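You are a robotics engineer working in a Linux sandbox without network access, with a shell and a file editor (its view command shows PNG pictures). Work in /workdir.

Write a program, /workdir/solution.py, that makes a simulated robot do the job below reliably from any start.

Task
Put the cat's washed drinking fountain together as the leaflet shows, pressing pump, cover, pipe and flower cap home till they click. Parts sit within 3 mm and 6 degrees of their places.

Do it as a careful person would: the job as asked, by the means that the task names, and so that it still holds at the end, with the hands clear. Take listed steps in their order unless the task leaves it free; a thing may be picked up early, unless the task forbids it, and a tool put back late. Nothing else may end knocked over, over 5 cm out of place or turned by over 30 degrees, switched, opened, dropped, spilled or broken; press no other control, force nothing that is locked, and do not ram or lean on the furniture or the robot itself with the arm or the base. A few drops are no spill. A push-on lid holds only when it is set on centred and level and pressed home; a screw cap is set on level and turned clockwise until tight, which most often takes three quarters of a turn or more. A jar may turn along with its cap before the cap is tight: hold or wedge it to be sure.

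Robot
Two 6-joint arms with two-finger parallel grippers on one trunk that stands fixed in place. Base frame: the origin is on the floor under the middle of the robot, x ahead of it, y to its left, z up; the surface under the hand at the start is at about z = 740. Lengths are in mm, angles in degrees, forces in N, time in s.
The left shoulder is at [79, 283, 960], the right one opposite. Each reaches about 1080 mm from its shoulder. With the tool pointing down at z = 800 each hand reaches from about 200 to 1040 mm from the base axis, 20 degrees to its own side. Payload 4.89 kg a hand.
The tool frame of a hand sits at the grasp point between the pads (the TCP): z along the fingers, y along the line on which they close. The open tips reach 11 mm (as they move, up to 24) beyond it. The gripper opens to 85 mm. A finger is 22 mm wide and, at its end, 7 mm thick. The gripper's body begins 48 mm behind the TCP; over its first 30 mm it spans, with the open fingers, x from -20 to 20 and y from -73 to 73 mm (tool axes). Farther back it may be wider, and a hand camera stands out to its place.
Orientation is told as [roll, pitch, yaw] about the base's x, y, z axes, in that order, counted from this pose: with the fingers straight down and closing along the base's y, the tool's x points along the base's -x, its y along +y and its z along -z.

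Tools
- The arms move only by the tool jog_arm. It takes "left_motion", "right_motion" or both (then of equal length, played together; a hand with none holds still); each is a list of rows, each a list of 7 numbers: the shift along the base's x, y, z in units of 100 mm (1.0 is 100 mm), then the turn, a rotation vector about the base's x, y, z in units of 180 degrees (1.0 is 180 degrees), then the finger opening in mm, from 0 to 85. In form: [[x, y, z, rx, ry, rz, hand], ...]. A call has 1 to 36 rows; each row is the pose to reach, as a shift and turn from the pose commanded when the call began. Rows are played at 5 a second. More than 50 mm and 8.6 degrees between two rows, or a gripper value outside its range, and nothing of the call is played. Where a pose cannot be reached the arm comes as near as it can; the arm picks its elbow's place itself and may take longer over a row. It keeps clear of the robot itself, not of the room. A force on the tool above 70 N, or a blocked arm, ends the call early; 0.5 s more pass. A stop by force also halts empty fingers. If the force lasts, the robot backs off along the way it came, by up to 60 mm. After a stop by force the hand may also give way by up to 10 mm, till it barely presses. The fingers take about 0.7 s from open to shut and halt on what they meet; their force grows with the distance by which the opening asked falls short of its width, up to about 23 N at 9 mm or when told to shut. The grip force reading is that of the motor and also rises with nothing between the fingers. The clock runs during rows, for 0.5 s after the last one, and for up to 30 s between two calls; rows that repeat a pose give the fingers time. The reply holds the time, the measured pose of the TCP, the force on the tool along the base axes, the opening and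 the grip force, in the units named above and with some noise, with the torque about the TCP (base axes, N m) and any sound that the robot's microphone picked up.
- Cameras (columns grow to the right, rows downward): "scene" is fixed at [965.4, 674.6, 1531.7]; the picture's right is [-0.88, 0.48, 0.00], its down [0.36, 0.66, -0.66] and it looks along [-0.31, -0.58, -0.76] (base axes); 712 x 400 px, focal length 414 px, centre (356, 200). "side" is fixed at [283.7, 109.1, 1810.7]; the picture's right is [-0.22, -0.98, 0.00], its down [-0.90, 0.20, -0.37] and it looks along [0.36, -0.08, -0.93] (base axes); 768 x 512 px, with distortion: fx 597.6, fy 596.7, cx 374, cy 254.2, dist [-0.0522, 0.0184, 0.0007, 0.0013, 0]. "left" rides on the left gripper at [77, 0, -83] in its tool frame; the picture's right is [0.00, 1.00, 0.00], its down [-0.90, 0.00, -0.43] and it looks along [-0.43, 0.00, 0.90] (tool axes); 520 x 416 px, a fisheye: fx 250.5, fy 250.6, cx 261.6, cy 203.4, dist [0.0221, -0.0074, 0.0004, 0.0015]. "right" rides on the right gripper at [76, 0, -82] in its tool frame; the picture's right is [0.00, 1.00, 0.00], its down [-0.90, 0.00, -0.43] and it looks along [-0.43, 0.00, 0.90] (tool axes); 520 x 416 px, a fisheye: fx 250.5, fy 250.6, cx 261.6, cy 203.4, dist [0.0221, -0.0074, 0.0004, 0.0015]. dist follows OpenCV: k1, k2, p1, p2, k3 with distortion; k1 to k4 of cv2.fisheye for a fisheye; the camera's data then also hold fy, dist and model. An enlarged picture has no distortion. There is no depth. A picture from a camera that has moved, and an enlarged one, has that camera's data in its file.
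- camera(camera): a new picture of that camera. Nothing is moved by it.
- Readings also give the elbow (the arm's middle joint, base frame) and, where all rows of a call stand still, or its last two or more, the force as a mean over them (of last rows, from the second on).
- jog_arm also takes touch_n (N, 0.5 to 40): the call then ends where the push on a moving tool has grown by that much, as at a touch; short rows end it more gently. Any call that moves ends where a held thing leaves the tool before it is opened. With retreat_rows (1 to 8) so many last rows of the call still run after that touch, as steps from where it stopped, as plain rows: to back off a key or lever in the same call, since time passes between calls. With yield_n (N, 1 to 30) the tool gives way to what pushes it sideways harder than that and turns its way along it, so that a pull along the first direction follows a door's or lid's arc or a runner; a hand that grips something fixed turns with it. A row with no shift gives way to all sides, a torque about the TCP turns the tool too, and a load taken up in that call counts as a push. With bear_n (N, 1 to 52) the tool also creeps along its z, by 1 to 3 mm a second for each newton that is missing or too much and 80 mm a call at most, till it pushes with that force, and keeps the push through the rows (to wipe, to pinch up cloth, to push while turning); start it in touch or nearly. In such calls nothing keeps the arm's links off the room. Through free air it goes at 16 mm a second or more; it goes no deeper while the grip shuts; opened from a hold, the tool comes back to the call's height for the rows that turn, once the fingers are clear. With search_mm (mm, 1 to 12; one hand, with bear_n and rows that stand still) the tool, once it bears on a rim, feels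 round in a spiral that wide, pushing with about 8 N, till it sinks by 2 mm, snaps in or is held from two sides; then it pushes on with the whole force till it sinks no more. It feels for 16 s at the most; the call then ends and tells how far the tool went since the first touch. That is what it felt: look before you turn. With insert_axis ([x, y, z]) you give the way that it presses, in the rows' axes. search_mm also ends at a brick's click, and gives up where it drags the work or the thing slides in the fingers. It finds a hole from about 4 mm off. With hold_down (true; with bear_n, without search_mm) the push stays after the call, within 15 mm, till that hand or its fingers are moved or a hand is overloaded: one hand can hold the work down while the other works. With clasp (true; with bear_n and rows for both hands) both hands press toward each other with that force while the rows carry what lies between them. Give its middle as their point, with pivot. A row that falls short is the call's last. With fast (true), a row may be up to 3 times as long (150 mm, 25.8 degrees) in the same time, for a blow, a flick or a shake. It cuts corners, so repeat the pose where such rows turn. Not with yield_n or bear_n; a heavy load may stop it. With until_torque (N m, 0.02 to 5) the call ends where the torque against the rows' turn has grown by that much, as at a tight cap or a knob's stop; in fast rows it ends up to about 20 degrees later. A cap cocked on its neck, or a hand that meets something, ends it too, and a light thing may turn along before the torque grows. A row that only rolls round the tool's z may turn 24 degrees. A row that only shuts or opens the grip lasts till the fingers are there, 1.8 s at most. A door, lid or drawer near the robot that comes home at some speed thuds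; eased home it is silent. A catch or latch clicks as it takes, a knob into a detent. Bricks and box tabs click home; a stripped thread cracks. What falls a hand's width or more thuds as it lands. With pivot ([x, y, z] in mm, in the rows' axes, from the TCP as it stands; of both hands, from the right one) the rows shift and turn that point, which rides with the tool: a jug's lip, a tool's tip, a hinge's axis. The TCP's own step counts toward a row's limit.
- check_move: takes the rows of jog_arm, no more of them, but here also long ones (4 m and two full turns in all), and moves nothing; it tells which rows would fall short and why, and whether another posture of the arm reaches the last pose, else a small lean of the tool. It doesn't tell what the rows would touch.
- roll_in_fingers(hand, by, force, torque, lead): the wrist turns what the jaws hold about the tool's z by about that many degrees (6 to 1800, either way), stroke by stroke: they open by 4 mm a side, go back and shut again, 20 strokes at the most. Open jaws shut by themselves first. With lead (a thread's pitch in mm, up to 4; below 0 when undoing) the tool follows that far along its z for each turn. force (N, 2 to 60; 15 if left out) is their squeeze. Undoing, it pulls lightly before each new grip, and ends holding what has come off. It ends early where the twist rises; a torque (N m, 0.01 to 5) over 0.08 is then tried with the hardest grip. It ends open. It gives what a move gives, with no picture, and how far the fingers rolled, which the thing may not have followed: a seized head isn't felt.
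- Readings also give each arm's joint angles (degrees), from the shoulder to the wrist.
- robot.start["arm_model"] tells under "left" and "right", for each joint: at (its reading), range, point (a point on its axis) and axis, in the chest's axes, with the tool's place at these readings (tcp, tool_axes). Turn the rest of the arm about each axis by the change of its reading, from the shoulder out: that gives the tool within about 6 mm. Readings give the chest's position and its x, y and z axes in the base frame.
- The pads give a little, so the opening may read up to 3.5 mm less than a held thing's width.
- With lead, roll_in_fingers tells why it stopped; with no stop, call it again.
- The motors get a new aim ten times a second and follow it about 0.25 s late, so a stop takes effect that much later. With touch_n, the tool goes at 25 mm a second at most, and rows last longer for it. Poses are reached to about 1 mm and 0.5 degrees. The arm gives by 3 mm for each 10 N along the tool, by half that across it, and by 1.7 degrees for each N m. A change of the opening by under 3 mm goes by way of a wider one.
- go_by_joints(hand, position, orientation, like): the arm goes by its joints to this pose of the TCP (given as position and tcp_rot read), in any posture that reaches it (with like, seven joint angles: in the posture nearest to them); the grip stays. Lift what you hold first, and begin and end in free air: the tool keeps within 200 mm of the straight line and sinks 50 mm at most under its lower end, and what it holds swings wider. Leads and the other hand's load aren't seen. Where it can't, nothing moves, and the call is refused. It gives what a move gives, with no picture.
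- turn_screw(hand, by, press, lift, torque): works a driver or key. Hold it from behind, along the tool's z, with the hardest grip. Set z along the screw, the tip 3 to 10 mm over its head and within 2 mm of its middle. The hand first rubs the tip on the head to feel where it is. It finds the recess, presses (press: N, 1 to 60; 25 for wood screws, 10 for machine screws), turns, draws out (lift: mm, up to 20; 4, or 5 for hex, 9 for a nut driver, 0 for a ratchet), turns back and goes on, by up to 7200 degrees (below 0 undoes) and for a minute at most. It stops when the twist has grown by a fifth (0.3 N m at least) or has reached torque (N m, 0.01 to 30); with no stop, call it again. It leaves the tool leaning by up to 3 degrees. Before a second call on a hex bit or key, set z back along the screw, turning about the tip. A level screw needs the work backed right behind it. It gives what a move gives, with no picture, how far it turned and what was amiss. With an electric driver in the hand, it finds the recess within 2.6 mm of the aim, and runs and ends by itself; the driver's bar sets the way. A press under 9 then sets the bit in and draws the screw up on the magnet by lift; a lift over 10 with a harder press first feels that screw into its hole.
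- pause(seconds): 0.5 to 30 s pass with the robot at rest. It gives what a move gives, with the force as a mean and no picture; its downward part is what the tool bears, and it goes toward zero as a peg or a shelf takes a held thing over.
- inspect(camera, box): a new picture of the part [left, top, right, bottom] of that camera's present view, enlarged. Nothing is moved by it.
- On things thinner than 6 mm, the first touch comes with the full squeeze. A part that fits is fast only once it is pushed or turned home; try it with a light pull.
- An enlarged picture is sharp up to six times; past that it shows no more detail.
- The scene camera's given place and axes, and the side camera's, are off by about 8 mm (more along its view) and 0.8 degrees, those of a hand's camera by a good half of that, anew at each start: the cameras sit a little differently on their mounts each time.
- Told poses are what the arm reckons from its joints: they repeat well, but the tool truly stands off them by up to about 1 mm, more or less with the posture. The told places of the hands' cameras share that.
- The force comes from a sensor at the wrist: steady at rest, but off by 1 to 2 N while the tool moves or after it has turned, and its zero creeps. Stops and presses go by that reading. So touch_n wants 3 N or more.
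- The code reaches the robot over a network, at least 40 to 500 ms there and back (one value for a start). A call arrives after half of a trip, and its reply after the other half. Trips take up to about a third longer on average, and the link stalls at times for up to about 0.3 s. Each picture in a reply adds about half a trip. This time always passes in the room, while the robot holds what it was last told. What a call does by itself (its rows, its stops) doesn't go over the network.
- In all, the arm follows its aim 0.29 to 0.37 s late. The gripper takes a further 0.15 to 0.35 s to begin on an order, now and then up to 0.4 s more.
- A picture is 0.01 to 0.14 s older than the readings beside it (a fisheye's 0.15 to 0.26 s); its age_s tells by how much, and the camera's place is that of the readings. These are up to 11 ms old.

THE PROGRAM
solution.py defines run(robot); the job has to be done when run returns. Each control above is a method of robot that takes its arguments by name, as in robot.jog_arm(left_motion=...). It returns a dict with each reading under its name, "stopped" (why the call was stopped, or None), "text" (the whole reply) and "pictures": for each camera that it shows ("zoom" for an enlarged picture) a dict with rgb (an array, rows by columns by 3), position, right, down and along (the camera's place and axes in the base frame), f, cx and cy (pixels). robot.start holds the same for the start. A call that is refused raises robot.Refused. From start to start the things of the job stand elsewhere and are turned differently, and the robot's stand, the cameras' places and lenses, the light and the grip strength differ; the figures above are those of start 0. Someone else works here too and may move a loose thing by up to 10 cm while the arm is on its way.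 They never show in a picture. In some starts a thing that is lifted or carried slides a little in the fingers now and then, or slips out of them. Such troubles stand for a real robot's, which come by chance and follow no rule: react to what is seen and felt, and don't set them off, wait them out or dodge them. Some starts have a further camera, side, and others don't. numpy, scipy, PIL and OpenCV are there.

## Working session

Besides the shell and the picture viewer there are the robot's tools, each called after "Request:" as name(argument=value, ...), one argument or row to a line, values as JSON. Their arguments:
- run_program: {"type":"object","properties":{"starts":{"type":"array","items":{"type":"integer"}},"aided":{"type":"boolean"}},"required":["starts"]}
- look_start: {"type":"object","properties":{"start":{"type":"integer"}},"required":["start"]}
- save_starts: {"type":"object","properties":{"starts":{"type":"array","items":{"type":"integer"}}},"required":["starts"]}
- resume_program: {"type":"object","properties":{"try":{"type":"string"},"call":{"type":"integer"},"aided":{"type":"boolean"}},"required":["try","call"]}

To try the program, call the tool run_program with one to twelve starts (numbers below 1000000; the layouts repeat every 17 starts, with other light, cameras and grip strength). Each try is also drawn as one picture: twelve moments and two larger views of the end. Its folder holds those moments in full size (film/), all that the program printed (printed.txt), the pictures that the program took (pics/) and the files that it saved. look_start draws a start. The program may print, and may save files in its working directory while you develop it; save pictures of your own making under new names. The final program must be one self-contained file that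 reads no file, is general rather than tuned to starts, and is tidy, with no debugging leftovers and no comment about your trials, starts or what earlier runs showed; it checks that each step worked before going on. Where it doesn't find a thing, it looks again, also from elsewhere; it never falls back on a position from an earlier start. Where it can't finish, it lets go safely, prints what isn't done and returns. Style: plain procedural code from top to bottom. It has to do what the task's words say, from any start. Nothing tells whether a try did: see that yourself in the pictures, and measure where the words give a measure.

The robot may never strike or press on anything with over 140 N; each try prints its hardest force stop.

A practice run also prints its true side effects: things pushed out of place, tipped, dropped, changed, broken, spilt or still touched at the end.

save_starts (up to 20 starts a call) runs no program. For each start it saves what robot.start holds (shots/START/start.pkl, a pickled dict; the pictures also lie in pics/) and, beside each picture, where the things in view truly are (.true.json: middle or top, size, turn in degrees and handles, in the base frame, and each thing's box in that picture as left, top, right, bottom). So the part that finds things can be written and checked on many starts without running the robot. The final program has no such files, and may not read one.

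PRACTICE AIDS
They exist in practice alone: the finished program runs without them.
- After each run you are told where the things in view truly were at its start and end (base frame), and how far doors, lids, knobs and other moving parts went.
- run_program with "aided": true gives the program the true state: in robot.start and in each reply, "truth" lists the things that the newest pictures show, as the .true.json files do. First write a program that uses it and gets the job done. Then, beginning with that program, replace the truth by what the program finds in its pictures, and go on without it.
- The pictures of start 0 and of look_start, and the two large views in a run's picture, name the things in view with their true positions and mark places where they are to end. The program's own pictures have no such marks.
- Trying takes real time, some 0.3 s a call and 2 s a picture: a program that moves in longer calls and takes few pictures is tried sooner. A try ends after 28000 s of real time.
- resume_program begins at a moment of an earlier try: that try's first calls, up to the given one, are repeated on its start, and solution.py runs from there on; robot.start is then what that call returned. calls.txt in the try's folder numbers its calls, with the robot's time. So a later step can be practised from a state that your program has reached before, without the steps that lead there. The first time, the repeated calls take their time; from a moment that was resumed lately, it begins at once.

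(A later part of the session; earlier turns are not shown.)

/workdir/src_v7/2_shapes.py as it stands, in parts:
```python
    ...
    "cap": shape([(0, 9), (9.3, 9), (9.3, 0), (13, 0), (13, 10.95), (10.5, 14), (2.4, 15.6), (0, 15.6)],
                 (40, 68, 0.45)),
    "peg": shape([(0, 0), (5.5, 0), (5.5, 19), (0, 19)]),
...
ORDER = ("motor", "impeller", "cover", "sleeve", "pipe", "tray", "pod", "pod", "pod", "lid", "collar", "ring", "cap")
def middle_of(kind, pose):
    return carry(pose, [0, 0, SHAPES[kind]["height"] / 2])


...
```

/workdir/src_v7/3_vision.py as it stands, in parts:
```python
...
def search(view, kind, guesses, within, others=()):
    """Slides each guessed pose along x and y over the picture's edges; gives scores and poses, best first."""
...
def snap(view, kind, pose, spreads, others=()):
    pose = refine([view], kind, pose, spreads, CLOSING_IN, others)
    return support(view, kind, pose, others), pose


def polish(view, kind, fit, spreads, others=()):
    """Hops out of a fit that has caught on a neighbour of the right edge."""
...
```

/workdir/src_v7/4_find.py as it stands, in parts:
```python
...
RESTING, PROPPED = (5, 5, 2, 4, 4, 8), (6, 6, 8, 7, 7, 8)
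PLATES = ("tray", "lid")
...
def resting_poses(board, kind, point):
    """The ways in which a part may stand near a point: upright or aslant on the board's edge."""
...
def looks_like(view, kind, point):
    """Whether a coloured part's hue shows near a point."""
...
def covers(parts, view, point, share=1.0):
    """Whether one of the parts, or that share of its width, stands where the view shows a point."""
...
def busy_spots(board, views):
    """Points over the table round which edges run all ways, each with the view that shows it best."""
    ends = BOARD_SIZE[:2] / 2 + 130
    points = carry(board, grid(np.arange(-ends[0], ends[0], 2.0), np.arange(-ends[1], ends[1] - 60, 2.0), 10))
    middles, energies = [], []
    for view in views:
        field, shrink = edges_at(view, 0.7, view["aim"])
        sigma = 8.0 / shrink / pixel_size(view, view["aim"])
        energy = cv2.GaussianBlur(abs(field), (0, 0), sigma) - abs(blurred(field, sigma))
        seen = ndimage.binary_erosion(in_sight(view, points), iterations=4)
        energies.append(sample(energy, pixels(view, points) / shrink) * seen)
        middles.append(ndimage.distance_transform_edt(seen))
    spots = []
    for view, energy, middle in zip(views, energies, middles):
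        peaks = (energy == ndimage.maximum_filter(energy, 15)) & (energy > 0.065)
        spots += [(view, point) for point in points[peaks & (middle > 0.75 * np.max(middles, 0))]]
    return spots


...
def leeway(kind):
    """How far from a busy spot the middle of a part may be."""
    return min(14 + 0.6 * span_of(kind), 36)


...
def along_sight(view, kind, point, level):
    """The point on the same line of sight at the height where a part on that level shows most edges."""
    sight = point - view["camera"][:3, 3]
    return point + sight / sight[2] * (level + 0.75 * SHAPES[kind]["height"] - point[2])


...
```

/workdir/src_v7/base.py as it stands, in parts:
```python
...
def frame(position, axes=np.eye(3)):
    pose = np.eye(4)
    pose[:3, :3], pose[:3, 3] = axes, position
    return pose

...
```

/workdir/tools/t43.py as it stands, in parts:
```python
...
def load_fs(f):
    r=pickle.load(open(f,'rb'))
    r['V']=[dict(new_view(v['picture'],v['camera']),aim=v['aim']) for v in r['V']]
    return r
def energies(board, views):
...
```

```bash
cd /workdir; cat > tools/t47.py <<'E'
from t43 import *
def work(f):
    r=load_fs(f); board=r['board']; t0=time.process_time()
    spots=[(v,p) for e,v,p in energies(board,r['V']) if e>0.03]
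    known=[('bowl',r['bowl'])]+[(t['kind'],frame([*t['centre'][:2],t['foot_top_z'][0]])) for t in r['T'] if t['kind'] in PLATES]
    spots=[s for s in spots if not covers(known,*s)]
    out={}
    for kind in ('motor','impeller','cover','sleeve','pipe','pod','cap'):
        rough=[]
        for view,point in spots:
            if looks_like(view,kind,point):
                guesses=resting_poses(board,kind,along_sight(view,kind,point,board[2,3]))
                rough+=[(*fit,view) for fit in search(view,kind,guesses,leeway(kind))[:2]]
        rough.sort(key=lambda f:-f[0]); rows=[]
        for s,p,v in rough[:24]:
            a=snap(v,kind,p,RESTING); b=polish(v,kind,a,RESTING)
            d,near=min((np.linalg.norm((middle_of(kind,b[1])-t['centre'])[:2]),t['kind']) for t in r['T'] if t['kind'] in ORDER)
            rows.append((s,a[0],b[0],near if d<22 else '-',d,middle_of(kind,b[1])))
        out[kind]=rows
    return r['folder'],out,time.process_time()-t0
if __name__=='__main__':
    with Pool(2) as p: R=p.map(work,sorted(glob.glob('/workdir/v/fs_*.pkl')),1)
    pickle.dump(R,open('/workdir/v/t47.pkl','wb'))
E
cd tools; export OMP_NUM_THREADS=1 OPENBLAS_NUM_THREADS=1; time python t47.py; cat > t48.py <<'E'
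import pickle
R=pickle.load(open('/workdir/v/t47.pkl','rb'))
for kind in R[0][1]:
    print(kind)
    for name,n,col in (('snap 8',8,1),('pol  8',8,2),('pol 16',16,2),('pol 24',24,2)):
        true=sorted(max([r[col] for r in o[kind][:n] if r[3]==kind and r[4]<8],default=0) for f,o,t in R)
        free=sorted([max([r[col] for r in o[kind][:n] if r[3]=='-'],default=0) for f,o,t in R])[::-1]
        oth=sorted([max([(r[col],r[3]) for r in o[kind][:n] if r[3] not in ('-',kind)],default=(0,'')) for f,o,t in R])[::-1]
        print('  ',name,'true',*[f'{x:.2f}' for x in true[:6]],'| nothing',*[f'{x:.2f}' for x in free[:4]],'| other',*[f'{x:.2f}{k}' for x,k in oth[:4]])
print([round(t) for f,o,t in R])
E
python t48.py
```

```text
motor
   snap 8 true 0.00 0.27 0.53 0.53 0.54 0.56 | nothing 0.00 0.00 0.00 0.00 | other 0.36pod 0.36pod 0.36pod 0.35pod
   pol  8 true 0.00 0.53 0.55 0.55 0.57 0.57 | nothing 0.00 0.00 0.00 0.00 | other 0.40pod 0.38pod 0.37pod 0.37pod
   pol 16 true 0.53 0.55 0.55 0.57 0.57 0.58 | nothing 0.48 0.48 0.48 0.21 | other 0.40pod 0.38pod 0.37pod 0.37pod
   pol 24 true 0.53 0.55 0.55 0.57 0.57 0.58 | nothing 0.50 0.50 0.49 0.48 | other 0.40pod 0.38pod 0.37pod 0.37pod
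impeller
   snap 8 true 0.00 0.34 0.43 0.44 0.46 0.47 | nothing 0.21 0.19 0.18 0.18 | other 0.25cap 0.23cap 0.22cap 0.21cap
   pol  8 true 0.00 0.46 0.47 0.48 0.49 0.53 | nothing 0.21 0.21 0.20 0.19 | other 0.26cap 0.25cap 0.24cap 0.23cap
   pol 16 true 0.00 0.46 0.47 0.48 0.49 0.53 | nothing 0.23 0.22 0.21 0.21 | other 0.26cap 0.25cap 0.24cap 0.23cap
   pol 24 true 0.00 0.46 0.47 0.48 0.49 0.53 | nothing 0.23 0.22 0.21 0.21 | other 0.26cap 0.25cap 0.24cap 0.23cap
cover
   snap 8 true 0.40 0.43 0.44 0.45 0.45 0.48 | nothing 0.00 0.00 0.00 0.00 | other 0.48motor 0.45motor 0.44motor 0.41motor
   pol  8 true 0.42 0.44 0.44 0.46 0.46 0.48 | nothing 0.00 0.00 0.00 0.00 | other 0.53motor 0.46motor 0.46motor 0.46motor
   pol 16 true 0.42 0.44 0.44 0.46 0.46 0.48 | nothing 0.36 0.26 0.25 0.25 | other 0.53motor 0.46motor 0.46motor 0.46motor
   pol 24 true 0.42 0.44 0.44 0.46 0.46 0.48 | nothing 0.36 0.29 0.27 0.27 | other 0.53motor 0.46motor 0.46motor 0.46motor
sleeve
   snap 8 true 0.50 0.50 0.51 0.51 0.54 0.54 | nothing 0.30 0.29 0.28 0.25 | other 0.00 0.00 0.00 0.00
   pol  8 true 0.50 0.50 0.52 0.52 0.54 0.54 | nothing 0.30 0.30 0.29 0.26 | other 0.00 0.00 0.00 0.00
   pol 16 true 0.50 0.50 0.52 0.52 0.54 0.54 | nothing 0.30 0.30 0.29 0.26 | other 0.27cover 0.25motor 0.21cover 0.21cover
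   pol 24 true 0.50 0.50 0.52 0.52 0.54 0.54 | nothing 0.30 0.30 0.29 0.26 | other 0.27cover 0.25motor 0.21cover 0.21cover
pipe
   snap 8 true 0.65 0.66 0.66 0.66 0.67 0.67 | nothing 0.38 0.37 0.36 0.35 | other 0.33ring 0.31collar 0.30collar 0.30ring
   pol  8 true 0.65 0.66 0.66 0.66 0.67 0.67 | nothing 0.46 0.38 0.38 0.37 | other 0.37collar 0.37collar 0.37collar 0.34ring
   pol 16 true 0.65 0.66 0.66 0.66 0.67 0.67 | nothing 0.54 0.46 0.45 0.43 | other 0.37collar 0.37collar 0.37collar 0.34ring
   pol 24 true 0.65 0.66 0.66 0.66 0.67 0.67 | nothing 0.62 0.60 0.54 0.46 | other 0.37collar 0.37collar 0.37collar 0.34ring
pod
   snap 8 true 0.62 0.66 0.66 0.66 0.66 0.67 | nothing 0.32 0.26 0.00 0.00 | other 0.43sleeve 0.39sleeve 0.39sleeve 0.37sleeve
   pol  8 true 0.63 0.66 0.67 0.67 0.68 0.68 | nothing 0.34 0.27 0.00 0.00 | other 0.44sleeve 0.41sleeve 0.40sleeve 0.38sleeve
   pol 16 true 0.63 0.66 0.67 0.67 0.68 0.68 | nothing 0.37 0.36 0.36 0.36 | other 0.50sleeve 0.49sleeve 0.48motor 0.48sleeve
   pol 24 true 0.63 0.66 0.67 0.67 0.68 0.68 | nothing 0.37 0.37 0.37 0.36 | other 0.50sleeve 0.49sleeve 0.48motor 0.48sleeve
cap
   snap 8 true 0.59 0.61 0.63 0.63 0.67 0.68 | nothing 0.29 0.28 0.26 0.24 | other 0.43collar 0.40collar 0.33collar 0.00
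   pol  8 true 0.59 0.62 0.64 0.64 0.68 0.68 | nothing 0.30 0.29 0.28 0.26 | other 0.43collar 0.42collar 0.41collar 0.00
   pol 16 true 0.59 0.62 0.64 0.64 0.68 0.68 | nothing 0.30 0.29 0.28 0.26 | other 0.43collar 0.42collar 0.41collar 0.00
   pol 24 true 0.59 0.62 0.64 0.64 0.68 0.68 | nothing 0.30 0.29 0.28 0.26 | other 0.43collar 0.42collar 0.41collar 0.00
[7, 7, 7, 8, 7, 7, 6, 7, 8, 7, 7, 8, 7, 7, 7, 7, 7, 8, 6, 8, 8, 8, 7, 7]
real	1m30.955s
user	2m55.181s
sys	0m0.339s
```

```bash
cd /workdir/tools; export OMP_NUM_THREADS=1 OPENBLAS_NUM_THREADS=1; (python t27.py 0,1,2,3,4,5,6,7,8 > /tmp/t27_old.txt 2>&1 &) ; sleep 5; cd /workdir; sed -i 's/(energy > 0.065)/(energy > 0.033)/' src/4_find.py; sed -i 's/(40, 68, 0.45))/(37, 68, 0.45))/' src/2_shapes.py; diff -r src src_v7; cd tools; timeout 560 python t27.py 0,1,2,3,4,5,6,7,8 > /tmp/t27_new.txt 2>&1; cat /tmp/t27_old.txt; echo; cat /tmp/t27_new.txt
```

```text
diff -r src/2_shapes.py src_v7/2_shapes.py
81c81
<                  (37, 68, 0.45)),
---
>                  (40, 68, 0.45)),
diff -r src/4_find.py src_v7/4_find.py
99c99
<         peaks = (energy == ndimage.maximum_filter(energy, 15)) & (energy > 0.033)
---
>         peaks = (energy == ndimage.maximum_filter(energy, 15)) & (energy > 0.065)
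042_start0 71 motor 70 17s 0.67 t169 *17 | 0.67 t169 *17 | 0.61 t152 820,68 | 0.54 t149 878,108 | 0.53 t153 878,109 | 0.46 t147 885,105
042_start0 106 motor 53 14s 0.64 t169 *16 | 0.64 t169 *16 | 0.63 t169 *16 | 0.49 t151 *27 | 0.48 t151 *27 | 0.48 t151 *29
042_start0 141 motor 72 18s 0.53 t152 878,119 | 0.50 t150 879,118 | 0.49 t151 825,77 | 0.48 t159 670,-54 | 0.48 t158 *32 | 0.47 t157 668,-55
042_start1 59 motor 78 18s 0.74 t179 *2 | 0.63 t96 *2 | 0.56 t148 859,30 | 0.55 t153 876,-39 | 0.55 t151 874,-39 | 0.54 t148 882,-42
042_start1 98 motor 83 20s 0.67 t179 *2 | 0.58 t119 *13 | 0.57 t150 866,44 | 0.55 t161 716,-159 | 0.55 t156 715,-155 | 0.55 t164 711,-152
042_start1 134 motor 74 18s 0.70 t179 *2 | 0.59 t157 711,-160 | 0.58 t162 707,-159 | 0.58 t162 707,-159 | 0.58 t157 711,-160 | 0.52 t159 711,-160
042_start12 141 cover 64 17s 0.55 t141 *15 | 0.54 t141 *15 | 0.42 t28 849,-40 | 0.39 t16 704,-235 | 0.39 t155 866,-106 | 0.37 t33 868,-108
042_start12 177 cover 50 14s 0.54 t145 *1 | 0.53 t145 *1 | 0.53 t145 *1 | 0.42 t32 863,-16 | 0.40 t161 861,-126 | 0.40 t44 *10
042_start12 214 cover 60 15s 0.40 t24 701,-229 | 0.40 t162 862,-133 | 0.40 t24 701,-229 | 0.38 t162 863,-132 | 0.38 t146 798,-113 | 0.37 t152 869,-92
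042_start15 147 motor 89 22s 0.62 t162 653,-94 | 0.54 t149 643,-88 | 0.53 t162 648,-89 | 0.51 t157 638,-90 | 0.49 t166 807,98 | 0.48 t156 808,98
042_start15 183 motor 88 22s 0.59 t151 804,90 | 0.58 t150 800,90 | 0.57 t152 805,86 | 0.56 t155 801,87 | 0.53 t146 812,20 | 0.52 t146 816,19
042_start15 220 motor 74 23s 0.60 t172 *1 | 0.53 t148 764,63 | 0.52 t154 643,-87 | 0.52 t149 731,27 | 0.52 t153 *21 | 0.51 t156 642,-85
042_start13 656 ring 55 21s 0.46 t19 *5 | 0.46 t19 *4 | 0.46 t19 *5 | 0.46 t19 *5 | 0.45 t19 *5 | 0.45 t55 665,81
042_start13 692 ring 48 19s 0.60 t19 *7 | 0.59 t19 *7 | 0.59 t19 *7 | 0.58 t19 *7 | 0.36 t55 459,-585 | 0.33 t62 900,379
042_start13 728 ring 40 16s 0.58 t19 *7 | 0.58 t19 *7 | 0.33 t61 704,-184 | 0.31 t67 660,-208 | 0.27 t63 697,-159 | 0.27 t64 658,-208
042_start13 99 impeller 75 3s 0.44 t1 *10 | 0.27 t30 *21
042_start13 126 impeller 54 3s 0.54 t1 *3 | 0.53 t1 *3
042_start11 442 pod 59 17s 0.70 t10 *1 | 0.70 t11 *1 | 0.70 t11 *1 | 0.69 t169 *1 | 0.69 t11 *1 | 0.69 t169 *1
042_start5 655 cap 60 4s 0.72 t1 *2 | 0.72 t1 *2 | 0.72 t1 *2 | 0.68 t2 *2 | 0.68 t2 *2 | 0.61 t178 *6
042_start5 679 cap 46 3s 0.74 t0 *1 | 0.74 t0 *1 | 0.74 t0 *1 | 0.74 t0 *1
041_start8 408 pod 37 13s 0.59 t120 *10 | 0.48 t134 *16 | 0.46 t2 698,-143 | 0.44 t138 704,-149 | 0.42 t155 *16 | 0.41 t154 *8
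041_start8 427 pod 50 15s 0.72 t138 *11 | 0.72 t138 *11 | 0.61 t92 *10 | 0.53 t105 573,211 | 0.52 t110 572,206 | 0.49 t170 702,-157
041_start8 446 pod 62 19s 0.69 t139 *12 | 0.69 t139 *12 | 0.67 t42 *12 | 0.60 t75 *11 | 0.51 t174 708,-160 | 0.51 t177 344,24

042_start0 71 motor 105 25s 0.67 t169 *17 | 0.67 t169 *17 | 0.61 t152 820,68 | 0.54 t149 878,108 | 0.53 t153 878,109 | 0.46 t147 885,105
042_start0 106 motor 95 22s 0.64 t169 *16 | 0.64 t169 *16 | 0.63 t169 *16 | 0.49 t151 *27 | 0.48 t151 *27 | 0.48 t151 *29
042_start0 141 motor 104 24s 0.53 t152 878,119 | 0.50 t150 879,118 | 0.49 t151 825,77 | 0.48 t159 670,-54 | 0.48 t158 *32 | 0.47 t157 668,-55
042_start1 59 motor 164 36s 0.74 t179 *2 | 0.63 t96 *2 | 0.56 t148 859,30 | 0.55 t153 876,-39 | 0.55 t151 874,-39 | 0.49 t157 876,-37
042_start1 98 motor 183 42s 0.67 t179 *2 | 0.58 t119 *13 | 0.57 t150 866,44 | 0.55 t161 716,-159 | 0.55 t156 715,-155 | 0.55 t164 711,-152
042_start1 134 motor 181 42s 0.71 t179 *2 | 0.70 t179 *2 | 0.59 t157 711,-160 | 0.58 t162 707,-159 | 0.58 t162 707,-159 | 0.58 t157 711,-160
042_start12 141 cover 121 35s 0.55 t141 *15 | 0.54 t141 *15 | 0.42 t28 849,-40 | 0.39 t16 704,-235 | 0.39 t155 866,-106 | 0.37 t33 868,-108
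042_start12 177 cover 101 28s 0.54 t145 *1 | 0.53 t145 *1 | 0.53 t145 *1 | 0.42 t32 863,-16 | 0.40 t161 861,-126 | 0.40 t44 *10
042_start12 214 cover 117 30s 0.40 t24 701,-229 | 0.40 t162 862,-133 | 0.40 t24 701,-229 | 0.38 t162 863,-132 | 0.36 t17 706,-229 | 0.35 t127 802,-109
042_start15 147 motor 227 58s 0.62 t162 653,-94 | 0.54 t149 643,-88 | 0.53 t162 648,-89 | 0.51 t157 638,-90 | 0.48 t156 648,-89 | 0.46 t153 753,53
042_start15 183 motor 220 60s 0.59 t151 804,90 | 0.58 t150 800,90 | 0.57 t152 805,86 | 0.56 t155 801,87 | 0.53 t146 812,20 | 0.52 t146 816,19
042_start15 220 motor 220 54s 0.65 t171 *0 | 0.63 t171 *1 | 0.60 t172 *1 | 0.53 t148 764,63 | 0.52 t154 643,-87 | 0.52 t149 731,27
042_start13 656 ring 110 34s 0.53 t46 730,-422 | 0.46 t19 *4 | 0.46 t19 *5 | 0.45 t19 *5 | 0.41 t56 650,66 | 0.27 t60 536,66
042_start13 692 ring 91 27s 0.60 t19 *7 | 0.59 t19 *7 | 0.58 t19 *7 | 0.56 t53 786,-243 | 0.48 t53 810,-181 | 0.39 t53 872,-163
042_start13 728 ring 94 30s 0.58 t19 *7 | 0.58 t19 *7 | 0.33 t61 704,-184 | 0.27 t63 697,-159 | 0.25 t51 865,-210 | 0.23 t63 710,-135
042_start13 99 impeller 122 3s 0.44 t1 *10 | 0.27 t30 *21
042_start13 126 impeller 100 3s 0.54 t1 *3 | 0.53 t1 *3
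```

```bash
cd /workdir; for s in 112 113 114 120; do echo == $s; cat runs/052_start$s/printed.txt; echo; tail -1 runs/052_start$s/calls.txt; done; for s in 115 116 117 119 121 122 123; do tail -1 runs/052_start$s/calls.txt; done
```

```text
== 112
Setback: the cover isn't where it was
Setback: the left arm was stopped: stopped in row 10 (left hand): the held thing left the tool; the commanded pose is now the measured one
Setback: the ring isn't in its place
The fountain is put together.

669 1146.2 s jog_arm
== 113
Setback: the sleeve isn't where it was
Setback: a joint popped open
The fountain is put together.

750 1074.1 s jog_arm
== 114
Setback: the cover isn't where it was
The fountain is put together.

620 1024.7 s jog_arm
== 120
Setback: the motor wasn't found
The fountain is put together.

644 1106.6 s jog_arm
606 947.3 s jog_arm
577 896.1 s jog_arm
584 873.9 s jog_arm
572 898.1 s jog_arm
583 1025.8 s jog_arm
604 990.0 s jog_arm
596 927.6 s jog_arm
```

```bash
cd /workdir; cat tools/build.sh; tools/build.sh; tail -5 solution.py
```

```text
#!/bin/bash
# build.sh [final | path/to/checkpoint.pkl]
cd /workdir
if [ "$1" = final ]; then python tools/final.py; exit; fi
cat src/[1-9]_*.py src/hooks.py > solution.py
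if [ -n "$1" ]; then echo "_RESUME = '$(base64 -w0 $1)'" >> solution.py; fi
python -c "import ast;ast.parse(open('/workdir/solution.py').read())"
if [ -n "$DROPS" ]; then echo "_DROPS = $DROPS" >> solution.py; fi
if [ -n "$STOP" ]; then echo "_STOP = $STOP" >> solution.py; fi
    try:
        _run(_Spy(robot))
    except Exception:
        note(traceback.format_exc()); print(traceback.format_exc()[-120:])
    print('sim', _STATE['t'], 'cpu', round(time.process_time() - t0), 'calls', _STATE['calls'])
```

Request:
run_program(
  starts=[118,113],
)

```text
start 118: the program ran to its end; ended at 1132 s after 602 calls; force stops 0; side effects: none; picture: runs/053_start118/film.png
truly, at the start (base frame, mm): pump impeller middle [471.0, -106.0, 753.0], turned 155.0 degrees; foam sleeve middle [576.0, -101.0, 767.0], turned 106.0 degrees; filter tray middle [942.0, -28.0, 761.0], turned -45.0 degrees; carbon filter pod middle [1006.0, 131.0, 755.0], turned 129.0 degrees; carbon filter pod middle [816.0, 28.0, 759.0], turned 5.0 degrees; carbon filter pod middle [348.0, -280.0, 759.0], turned -169.0 degrees; fountain lid middle [576.0, -308.0, 765.0], turned -135.0 degrees; leaf collar middle [953.0, 215.0, 751.0], turned 96.0 degrees; petal ring middle [428.0, -367.0, 759.0], turned -135.0 degrees; pump motor middle [749.0, 181.0, 760.0], turned 173.0 degrees; pump cover middle [684.0, 13.0, 765.0], turned -144.0 degrees; riser pipe middle [433.0, -225.0, 794.0], turned -135.0 degrees; flower cap middle [628.0, -13.0, 760.0], turned -39.0 degrees; fountain bowl middle [719.0, -161.0, 788.0], turned -135.0 degrees; fountain parts board middle [682.0, -124.0, 754.0], turned -135.0 degrees; cat fountain leaflet middle [849.0, -379.0, 873.0], turned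 -127.0 degrees
truly, at the end (base frame, mm): pump impeller middle [719.0, -160.0, 779.0], turned 162.0 degrees; foam sleeve middle [720.0, -161.0, 777.0], turned 105.0 degrees; filter tray middle [720.0, -160.0, 813.0], turned -15.0 degrees; carbon filter pod middle [1093.0, 87.0, 747.0], turned 80.0 degrees; carbon filter pod middle [676.0, -172.0, 814.0], turned 20.0 degrees; carbon filter pod middle [732.0, -116.0, 814.0], turned -138.0 degrees; fountain lid middle [576.0, -308.0, 765.0], turned -135.0 degrees; leaf collar middle [953.0, 215.0, 751.0], turned 96.0 degrees; petal ring middle [428.0, -367.0, 759.0], turned -135.0 degrees; pump motor middle [719.0, -160.0, 771.0], turned 140.0 degrees; pump cover middle [719.0, -160.0, 794.0], turned -159.0 degrees; riser pipe middle [719.0, -160.0, 838.0], turned -135.0 degrees; flower cap middle [628.0, -13.0, 760.0], turned -39.0 degrees
Setback: the pod isn't where it was
Setback: there is no way to grip the pod
Setback: there is no way to grip the pod
Setback: there is no way to grip the pod
Setback: there is no way to grip the pod
Setback: there is no way to grip the pod
Setback: there is no way to grip the pod
Setback: there is no way to grip the pod
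Setback: there is no way to grip the pod
Setback: there is no way to grip the pod
Setback: there is no way to grip the pod
Setback: there is no way to grip the pod
Not done: put in the pod, put in the lid, put in the collar, put in the ring, put in the cap
sim 1132.2 cpu 232 calls 602

start 113: the program ran to its end; ended at 925 s after 617 calls; force stops 0; side effects: none; picture: runs/053_start113/film.png
truly, at the start (base frame, mm): pump impeller middle [724.0, 247.0, 765.0], turned 155.0 degrees; foam sleeve middle [472.0, -288.0, 767.0], turned -135.0 degrees; filter tray middle [920.0, 128.0, 761.0], turned 42.0 degrees; carbon filter pod middle [607.0, 181.0, 755.0], turned 38.0 degrees; carbon filter pod middle [796.0, 345.0, 759.0], turned 115.0 degrees; carbon filter pod middle [599.0, 44.0, 759.0], turned 139.0 degrees; fountain lid middle [576.0, -166.0, 765.0], turned -135.0 degrees; leaf collar middle [1017.0, 238.0, 759.0], turned 109.0 degrees; petal ring middle [399.0, -192.0, 759.0], turned -19.0 degrees; pump motor middle [840.0, 409.0, 761.0], turned 142.0 degrees; pump cover middle [539.0, 6.0, 765.0], turned 30.0 degrees; riser pipe middle [433.0, -83.0, 794.0], turned -135.0 degrees; flower cap middle [496.0, 78.0, 748.0], turned 156.0 degrees; fountain bowl middle [719.0, -19.0, 788.0], turned -135.0 degrees; fountain parts board middle [682.0, 18.0, 754.0], turned -135.0 degrees
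truly, at the end (base frame, mm): pump impeller middle [719.0, -19.0, 779.0], turned 46.0 degrees; foam sleeve middle [719.0, -20.0, 777.0], turned -105.0 degrees; filter tray middle [720.0, -20.0, 813.0], turned -15.0 degrees; carbon filter pod middle [732.0, 25.0, 814.0], turned -7.0 degrees; carbon filter pod middle [752.0, -52.0, 814.0], turned 86.0 degrees; carbon filter pod middle [676.0, -31.0, 814.0], turned 140.0 degrees; fountain lid middle [720.0, -20.0, 831.0], turned -120.0 degrees; leaf collar middle [717.0, -12.0, 851.0], turned 105.0 degrees; petal ring middle [719.0, -19.0, 865.0], turned -15.0 degrees; pump motor middle [719.0, -19.0, 771.0], turned 111.0 degrees; pump cover middle [719.0, -19.0, 794.0], turned 30.0 degrees; riser pipe middle [719.0, -19.0, 838.0], turned -120.0 degrees; flower cap middle [719.0, -19.0, 881.0], turned 156.0 degrees
Setback: the impeller isn't where it was
The fountain is put together.
sim 925.0 cpu 133 calls 617
```

View /workdir/runs/053_start118/film.png

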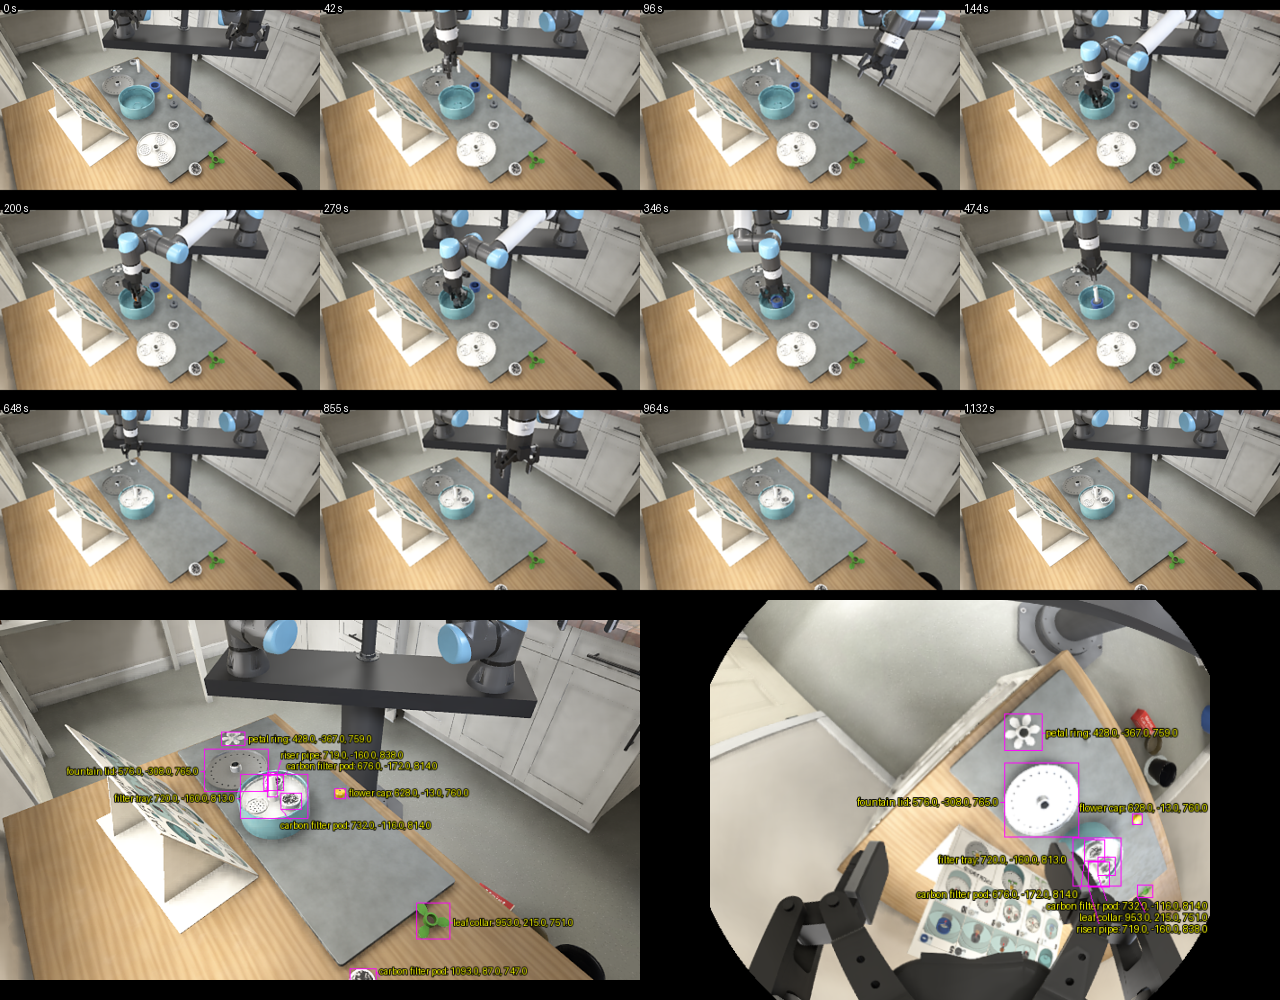

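```bash
cd /workdir; cat src/6_plan.py; grep -n -v -E 'settle|ease|  run' runs/053_start118/log.txt | sed -n '/placed pod/,$p' | cut -c1-220 | head -90
```

```text
# ---------------------------------------------------------------- choosing a grip

# Width where it is held; heights over its foot of the fingertips and of the top of the wall that they hold.
GRIPS = {"motor": (39.9, 8, 22), "impeller": (21.9, 17.5, 24), "cover": (39.7, 3, 15), "sleeve": (58.7, 10, 29),
         "pipe": (18, 52, 83), "tray": (27.9, 10, 18.2), "pod": (45.8, 6.5, 14.2), "lid": (29.9, 11, 25),
         "collar": (26, 4, 14), "ring": (26, 4, 14), "cap": (25.9, 2.5, 11)}
MOST_LEAN = 62
NO_POINTS = np.zeros((0, 3))
CAMERA_BOXES = np.array([[(0, -10, -135), (70, 10, -100)], [(62, -19, -116), (102, 19, -76)]])


def built(job, kind):
    return next((pose for name, pose in job["built"] if name == kind), None)


def all_but(job, *poses):
    """All things on the table but those at the given poses."""
    return [(kind, pose) for kind, pose in job["built"] + job["loose"] + job["pegs"]
            if not any(pose is other for other in poses)]


def tip_on_axis(height, yaw, pitch, aside, opening):
    """The tool in a part's frame, with a point of its tips' end on the part's axis; aside is toward the low corner."""
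    axes = turn([0, 0, yaw]) @ turn([0, pitch, 0]) @ DOWN_AXES
    return frame(height * UP - axes @ [-np.sign(pitch) * aside, 0, tip_reach(opening)], axes)


def grip_pose(kind, yaw, pitch, aside):
    """The tool in a part's frame, pitched about the line on which the fingers close: from above, aside or below."""
    width, height, top = GRIPS[kind]
    if 60 < abs(pitch) < 120:
        return tip_on_axis((height + top) / 2, yaw, pitch, 0, width) @ frame([0, 0, 6])
    rise = (11 - aside) * abs(np.sin(np.radians(pitch)))
    if abs(pitch) >= 120:
        return tip_on_axis(max(min(top, SHAPES[kind]["height"] - 2.5) - rise, height + 1), yaw, pitch, -aside, width)
    return tip_on_axis(min(height + rise, top - 4), yaw, pitch, aside, width)


def skin_of(parts, near):
    """Points all over those of the parts that are near a point."""
    points = np.vstack([carry(pose, SHAPES[kind]["skin"]) for kind, pose in parts] + [NO_POINTS])
    return points[np.linalg.norm(points - near, axis=1) < 190]


def box_points(boxes, count):
    """So many points along each way through each box, corners included."""
    shares = np.array(list(np.ndindex(count, count, count)))[:, None] / (count - 1)
    return (boxes[:, 0] + shares * (boxes[:, 1] - boxes[:, 0])).reshape(-1, 3)


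def gap_to(points, tool, boxes):
    """The least gap, up to 8 mm, between points and the hand on its way in along its own axis."""
    local, gap = carry(inverse(tool), points).T, 8.0
    for low, high in boxes:
        x, y, z = local[:, local[2] < high[2] + gap]
        beyond = np.array([np.maximum(low[0] - x, x - high[0]), np.maximum(low[1] - y, y - high[1]), z - high[2]])
        gap = np.sqrt(np.square(beyond.clip(0)).sum(0).min(initial=gap ** 2))
    return gap


def crowding(job, hand, tool, openings, own, others):
    """A cost for how near the hand comes to the part it takes, other parts, the ground, leaflet and robot."""
    board = job["board"]
    boxes = np.concatenate([hand_boxes(opening) for opening in openings] + [CAMERA_BOXES])
    corners = carry(tool, box_points(boxes, 2))
    wrist = posture(job["arms"][hand], tool)[3]
    outer = np.vstack([corners, wrist - 55 * UP + 30 * board[:3, 1], wrist + 60 * board[:3, 1]])
    behind = carry(inverse(board), outer)
    leaflet = 160 + 0.35 * behind[:, 2] - behind[:, 1]
    leaflet = np.maximum(leaflet + max(carry(inverse(board), tool[:3, 3])[1] - 115, 0), behind[:, 2] - 275).min()
    robot = np.maximum(outer[:, 0] - 175, outer[:, 2] - TABLE_Z - 100).min()
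    ground = min((outer[:, 2] - ground_under(board, outer)).min(), gap_to(job["rim"], tool, boxes))
    if min(leaflet, robot) < 0 or ground < 1.2 or gap_to(own, tool, hand_boxes(openings[0])) < 0.7:
        return np.inf
    gap = gap_to(others, tool, boxes)
    return 3 * max(7 - gap, 0) + 2 * max(2.5 - ground, 0) + 0.2 * max(25 - leaflet, 0) if gap >= 1 else np.inf


def strain(arm, *tools):
    """A cost for poses near the ends of an arm's reach; it keeps off the trunk and the other arm."""
    if not all(reaches(arm, tool) for tool in tools):
        return np.inf
    _, rolls, stretches, wrists = zip(*(posture(arm, tool) for tool in tools))
    x, y, _ = np.array([wrist[0] for wrist in wrists]).T
    across = -np.sign(arm["base"][1]) * y
    if np.any((across > 345) | ((x < 260) & (across > -320))
              | (np.hypot(x - arm["base"][0], y + arm["base"][1]) < 340)):
        return np.inf
    return 200 * max(max(stretches) - 0.94, 0) + 100 * max(0.3 - min(stretches), 0) + 0.02 * max(np.abs(rolls))


def hover_over(grasp):
    back = -grasp[:3, 2]
    return shifted(grasp, back * np.clip((TRAVEL_Z - grasp[2, 3]) / back[2], 60, 190))


def lean_of(tool):
    return np.degrees(np.arccos(np.clip(-tool[2, 2], -1, 1)))


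def best_setting(job, hand, kind, grip, seats, roll, others):
    """The cheapest way to set a gripped part on one of the seats: cost, tool pose and seat."""
    arm, width = job["arms"][hand], GRIPS[kind][0]
    tools = [seat @ grip for seat in seats]
    most_lean = min(min(map(lean_of, tools)) + 3, MOST_LEAN)
    costs = [strain(arm, tool, raised(tool)) + 0.02 * abs(posture(arm, tool)[1] - roll)
             if lean_of(tool) < most_lean else np.inf for tool in tools]
    options = [(np.inf, None, None)]
    for i in np.argsort(costs):
        if costs[i] == np.inf or len(options) > 4:
            break
        cost = costs[i] + crowding(job, hand, tools[i], (width + 9, width), NO_POINTS, others)
        options += [(cost, tools[i], seats[i])] * bool(cost < np.inf)
    return min(options, key=lambda option: option[0])


def grips_for(kind, pose, tilt, most_pitch):
    """Grips on a part as it rests from which it can be set down at a tilt; each with a cost, in the part's frame."""
    downhill = heading(pose[2, :3]) if 5 < tilt_of(pose) < 175 else 0
    grips = []
    for pitch in [pitch for pitch in range(-176, 180, 8) if abs(abs(pitch) - tilt) <= most_pitch]:
        usual, cost = min(90 - abs(90 - abs(pitch)), 38.5) / 3.5, 0.5 * abs(abs(pitch) - tilt)
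        by_corner = tilt_of(pose) > 30 and pitch != 0 and abs(abs(pitch) - 90) >= 30
        for aside in (usual, usual / 2, 0) if by_corner else (usual,):
            grips += [(cost, grip_pose(kind, downhill + yaw, pitch, aside)) for yaw in range(0, 360, 15)]
    if kind in REVERSIBLE:
        grips += [(cost, end_over_end(kind) @ grip) for cost, grip in grips]
    return grips


def effort_of(job, hand, grasp):
    """A cost for a hand's way to a grasp; one that has failed before counts against it."""
    hover = hover_over(grasp)
    failures = sum(hand == other and apart(grasp, tried) < 50 for other, tried in job["failed grasps"])
    return 0.25 * lean_of(grasp) + 3 * (hand != job["hand"]) + 15 * failures \
        + strain(job["arms"][hand], grasp, hover, raised(hover), raised(grasp))


def grasps_on(job, kind, pose, grips, others):
    """Goes through grips on a part, the easiest first: their cost, that of their crowding, hand, grip and opening."""
    width, options = GRIPS[kind][0], []
    own, near = skin_of([(kind, pose)], pose[:3, 3]), skin_of(others, pose[:3, 3])
    for cost, grip in grips:
        for hand in HANDS if lean_of(pose @ grip) < MOST_LEAN else ():
            effort = effort_of(job, hand, pose @ grip)
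            options += [(cost + effort, hand, grip)] * bool(effort < np.inf)
    for cost, hand, grip in sorted(options, key=lambda option: option[0]):
        tight, play = min((14 - play + crowding(job, hand, pose @ grip, (width + play, width), own, near), play)
                          for play in (14, 8))
        yield cost, tight, hand, grip, width + play


def plan_grip(job, kind, pose, seats, most_pitch):
    """The hand, grasp and opening with which a part is best taken and brought to one of the seats, or None."""
    others, plans, best = all_but(job, pose), [], np.inf
    round_seat = skin_of(others, seats[0][:3, 3])
    grips = grips_for(kind, pose, round(tilt_of(seats[0])), most_pitch)
    for cost, tight, hand, grip, opening in grasps_on(job, kind, pose, grips, others):
        if cost >= best or len(plans) > 14:
            break
        if cost + tight < best:
            upright = end_over_end(kind) if kind in REVERSIBLE and grip[2, 2] > 0 else np.eye(4)
            roll = posture(job["arms"][hand], pose @ grip)[1]
            total = cost + tight + best_setting(job, hand, kind, upright @ grip, seats, roll, round_seat)[0]
            plans += [{"cost": total, "hand": hand, "grasp": pose @ grip, "opening": opening, "seen": pose,
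                       "pose": pose @ upright, "rough": False}] * bool(total < np.inf)
            best = min(best, total)
    return min(plans, key=lambda plan: plan["cost"], default=None)


def plan_grab(job, kind, pose):
    """A rough grip across a part, whatever way it lies; good only for taking it to a clear spot. Or None."""
    own, near = skin_of([(kind, pose)], pose[:3, 3]), skin_of(all_but(job, pose), pose[:3, 3])
    middle, plans = own.mean(0), []
    for yaw, pitch, aside, depth in product(range(0, 360, 15), range(-45, 46, 15), (0, 6, -6), (9, 5, 1)):
        axes = turn([0, 0, yaw]) @ turn([0, pitch, 0]) @ DOWN_AXES
        x, y, _ = ((own - middle) @ axes).T
        low, high = np.sort(y[abs(x - aside) < 12])[[0, -1]]
        width = min(high - low, 77)
        grasp = frame(middle + axes @ [aside, (low + high) / 2, depth - tip_reach(width)], axes)
        for hand in HANDS:
            cost = 0.5 * width + 0.2 * abs(pitch) + abs(aside) - depth + effort_of(job, hand, grasp)
            plans += [{"cost": cost, "hand": hand, "grasp": grasp, "opening": width + 8, "seen": pose, "pose": pose,
                       "rough": True}] * bool(cost < np.inf)
    for plan in sorted(plans, key=lambda plan: plan["cost"]):
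        if crowding(job, plan["hand"], plan["grasp"], plan["opening"] - np.array([0, 14]), own, near) < np.inf:
            return plan
    return None


def plan_press(job, kind):
    """The hand, tool pose and opening with which the fingertips come down on a built part.

    They come down shut, but on the cover they stand astride its nozzle, and lean away from the pipe.
    """
    pose, opening, height = built(job, kind), 0, SHAPES[kind]["height"]
    if kind == "cover":
        opening, height = 23, 15.9
    leaning = kind == "cover" and built(job, "pipe") is not None
    others = skin_of(all_but(job, pose), pose[:3, 3])
    options = []
    for hand, arm in job["arms"].items():
        for yaw in range(0, 360, 15):
            for pitch in (28, -28, 33, -33) if leaning else (0,):
                tool = frame(pose[:3, 3]) @ tip_on_axis(height, yaw, pitch, 11, opening)
                cost = strain(arm, tool, raised(tool)) + 3 * (hand != job["hand"])
                if cost < np.inf:
                    cost += crowding(job, hand, shifted(tool, 2 * UP), (opening,), NO_POINTS, others)
                options.append((cost, hand, tool))
    cost, hand, tool = min(options, key=lambda option: option[0])
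    if cost == np.inf:
        raise RuntimeError(f"no finger gets at the {kind} to press it")
    return hand, tool, opening


def clear_spots(job, kind, others):
    """Up to three places on the board with room for a part, within easy reach."""
    x, y, _ = BOARD_SIZE / 2 - span_of(kind) - 4
    points = carry(job["board"], grid(np.arange(-x, x, 8), np.arange(-y, y, 8), 0)).reshape(-1, 3)
    room = np.min([np.linalg.norm((points - middle_of(name, pose))[:, :2], axis=1)
                   - (span_of(name) if tilt_of(pose) > 10 else SHAPES[name]["radius"]) for name, pose in others], 0)
    room -= span_of(kind)
    merit = np.minimum(room, 45) - 0.08 * np.linalg.norm(points - carry(job["board"], [60, -30, 0]), axis=1)
    spots = []
    for i in np.argsort(-merit):
        if room[i] > 5 and len(spots) < 3 and all(np.linalg.norm(points[i] - spot) > 80 for spot in spots):
            spots.append(points[i])
    return spots


def rests_for(job, kind, leaving=()):
    """Sets of poses in which a part may be put down on a clear spot, with the most pitch for a grip on it.

    Upright comes first, then on its side with room for the hand that is to stand it up, then on its head.
    """
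    def can_be_stood_up(pose):
        grips = [(cost, grip) for cost, grip in grips_for(kind, pose, 0, 48) if lean_of(pose @ grip) < 48]
        return any(tight < 12 for _, tight, *_ in grasps_on(job, kind, pose, grips, others))

    others = all_but(job, *leaving)
    for tilt in (0, 90, 180) if kind in TURNABLE else (0, 90) if kind in REVERSIBLE else (0,):
        for spot in clear_spots(job, kind, others):
            stances = [(tilt * toward(way), spot[2]) for way in range(0, 360, 24 if tilt == 90 else 360)]
            poses = [pose for pose in poses_over(kind, spot, stances, np.inf) if tilt != 90 or can_be_stood_up(pose)]
            if poses:
                yield [seat for pose in poses for seat in spun(pose)], 56
149:[351 636s] placed pod 0.67 [ 0.43 -0.37  0.13] 0.2 0
150:[351 636s] checkpoint pod
151:[351 636s] plan pod right 24.3 lean 4 pitch 8 59.8
152:[354 645s] loose pod 0.65 [ 348.85 -280.16  752.5 ] 0.0
153:[356 648s] loose pod 0.67 [ 348.21 -280.17  752.21] 0.0
154:[359 656s] gripped pod 46.0 36.3 miss [-0.24  0.09  0.13]
155:[362 659s] held pod 0.69 [-3.15  0.18 29.7 ] moved [-0.27  0.02  0.32] [ 0.27 -0.11  0.04]
156:[364 665s] sight bowl 0.58 [-0.36  0.27 -0.6 ] [ 719.93 -160.68  751.89]
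157:[365 665s] mate tray 0.63 [ 0.16  0.   -0.13] [-0.16 -0.04  0.  ]
161:[371 678s] held pod 0.67 [-3.14  0.16 29.72] moved [ 0.01 -0.02  0.02] [0.04 0.05 0.01]
162:[371 678s] lined up pod [0.28 0.16 6.26] 0.3
164:[380 693s] down pod [ 0.18 -0.14  1.56]
165:[384 699s] placed pod 0.67 [ 0.59 -0.52 -0.24] 0.1 0
166:[384 699s] checkpoint pod
167:[384 699s] plan pod left 35.0 lean 34 pitch 40 59.8
168:[387 708s] loose pod 0.68 [1005.74  129.77  748.55] 20.1
169:[389 711s] loose pod 0.09 [1015.33  121.    752.51] 32.6
170:[389 711s] SETBACK RuntimeError("the pod isn't where it was")
171:[389 711s] checkpoint setback
172:[408 734s] found lid 0.57 [ 576. -309.  767.] 0
173:[408 734s] found ring 0.85 [ 429. -368.  759.] 0
174:[408 734s] found collar 0.73 [956. 207. 753.] 13
175:[408 734s] found cap 0.69 [630. -13. 759.] 1
176:[408 734s] found pod 0.65 [1095.   86.  748.] 0
177:[408 734s] checkpoint survey
178:[408 734s] SETBACK RuntimeError('there is no way to grip the pod')
179:[408 734s] checkpoint setback
180:[427 770s] found lid 0.67 [ 576. -308.  766.] 0
181:[427 770s] found ring 0.86 [ 429. -367.  759.] 1
182:[427 770s] found collar 0.77 [957. 206. 752.] 13
183:[427 770s] found cap 0.7 [629. -14. 762.] 3
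184:[427 770s] found pod 0.63 [1095.   86.  749.] 0
185:[427 770s] checkpoint survey
186:[427 770s] SETBACK RuntimeError('there is no way to grip the pod')
187:[427 770s] checkpoint setback
188:[446 804s] found lid 0.56 [ 576. -309.  766.] 0
189:[446 804s] found ring 0.86 [ 429. -367.  759.] 1
190:[446 804s] found collar 0.78 [956. 206. 753.] 13
191:[446 804s] found cap 0.65 [630. -14. 759.] 1
192:[446 804s] found pod 0.64 [1095.   86.  748.] 1
193:[446 804s] checkpoint survey
194:[446 804s] SETBACK RuntimeError('there is no way to grip the pod')
195:[446 804s] checkpoint setback
196:[465 838s] found lid 0.59 [ 576. -309.  767.] 0
197:[465 838s] found ring 0.86 [ 429. -367.  759.] 0
198:[465 838s] found collar 0.74 [956. 206. 753.] 13
199:[465 838s] found cap 0.68 [630. -13. 759.] 1
200:[465 838s] found pod 0.66 [1095.   86.  748.] 0
201:[465 838s] checkpoint survey
202:[465 838s] SETBACK RuntimeError('there is no way to grip the pod')
203:[465 838s] checkpoint setback
204:[484 875s] found lid 0.66 [ 577. -308.  766.] 0
205:[484 875s] found ring 0.86 [ 429. -367.  759.] 1
206:[484 875s] found collar 0.78 [957. 207. 751.] 13
207:[484 875s] found cap 0.71 [630. -14. 761.] 3
208:[484 875s] found pod 0.58 [1093.   87.  750.] 1
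209:[484 875s] checkpoint survey
210:[484 875s] SETBACK RuntimeError('there is no way to grip the pod')
211:[484 875s] checkpoint setback
212:[503 909s] found lid 0.55 [ 576. -309.  766.] 0
213:[503 909s] found ring 0.83 [ 429. -367.  759.] 1
214:[503 909s] found collar 0.76 [957. 207. 751.] 13
215:[503 909s] found cap 0.66 [630. -14. 759.] 1
216:[503 909s] found pod 0.6 [1095.   86.  748.] 1
217:[503 909s] checkpoint survey
218:[503 909s] SETBACK RuntimeError('there is no way to grip the pod')
219:[503 909s] checkpoint setback
220:[522 946s] found lid 0.58 [ 577. -309.  767.] 0
221:[522 946s] found ring 0.84 [ 429. -368.  759.] 1
222:[522 946s] found collar 0.74 [956. 206. 753.] 13
223:[522 946s] found cap 0.68 [630. -13. 759.] 1
224:[522 946s] found pod 0.65 [1095.   86.  748.] 1
225:[522 946s] checkpoint survey
226:[522 946s] SETBACK RuntimeError('there is no way to grip the pod')
227:[522 946s] checkpoint setback
228:[541 983s] found lid 0.66 [ 577. -308.  766.] 0
229:[541 983s] found ring 0.87 [ 429. -367.  759.] 1
230:[541 983s] found collar 0.78 [957. 207. 751.] 13
231:[541 983s] found cap 0.71 [629. -14. 762.] 3
232:[541 983s] found pod 0.63 [1094.   86.  749.] 0
233:[541 983s] checkpoint survey
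234:[541 983s] SETBACK RuntimeError('there is no way to grip the pod')
235:[541 983s] checkpoint setback
236:[560 1024s] found lid 0.61 [ 576. -309.  766.] 0
237:[560 1024s] found ring 0.86 [ 429. -367.  759.] 1
238:[560 1024s] found collar 0.77 [957. 207. 752.] 13
239:[560 1024s] found pod 0.65 [1095.   86.  748.] 0
240:[560 1024s] found cap 0.64 [630. -13. 759.] 2
241:[560 1024s] checkpoint survey
242:[560 1024s] SETBACK RuntimeError('there is no way to grip the pod')
```

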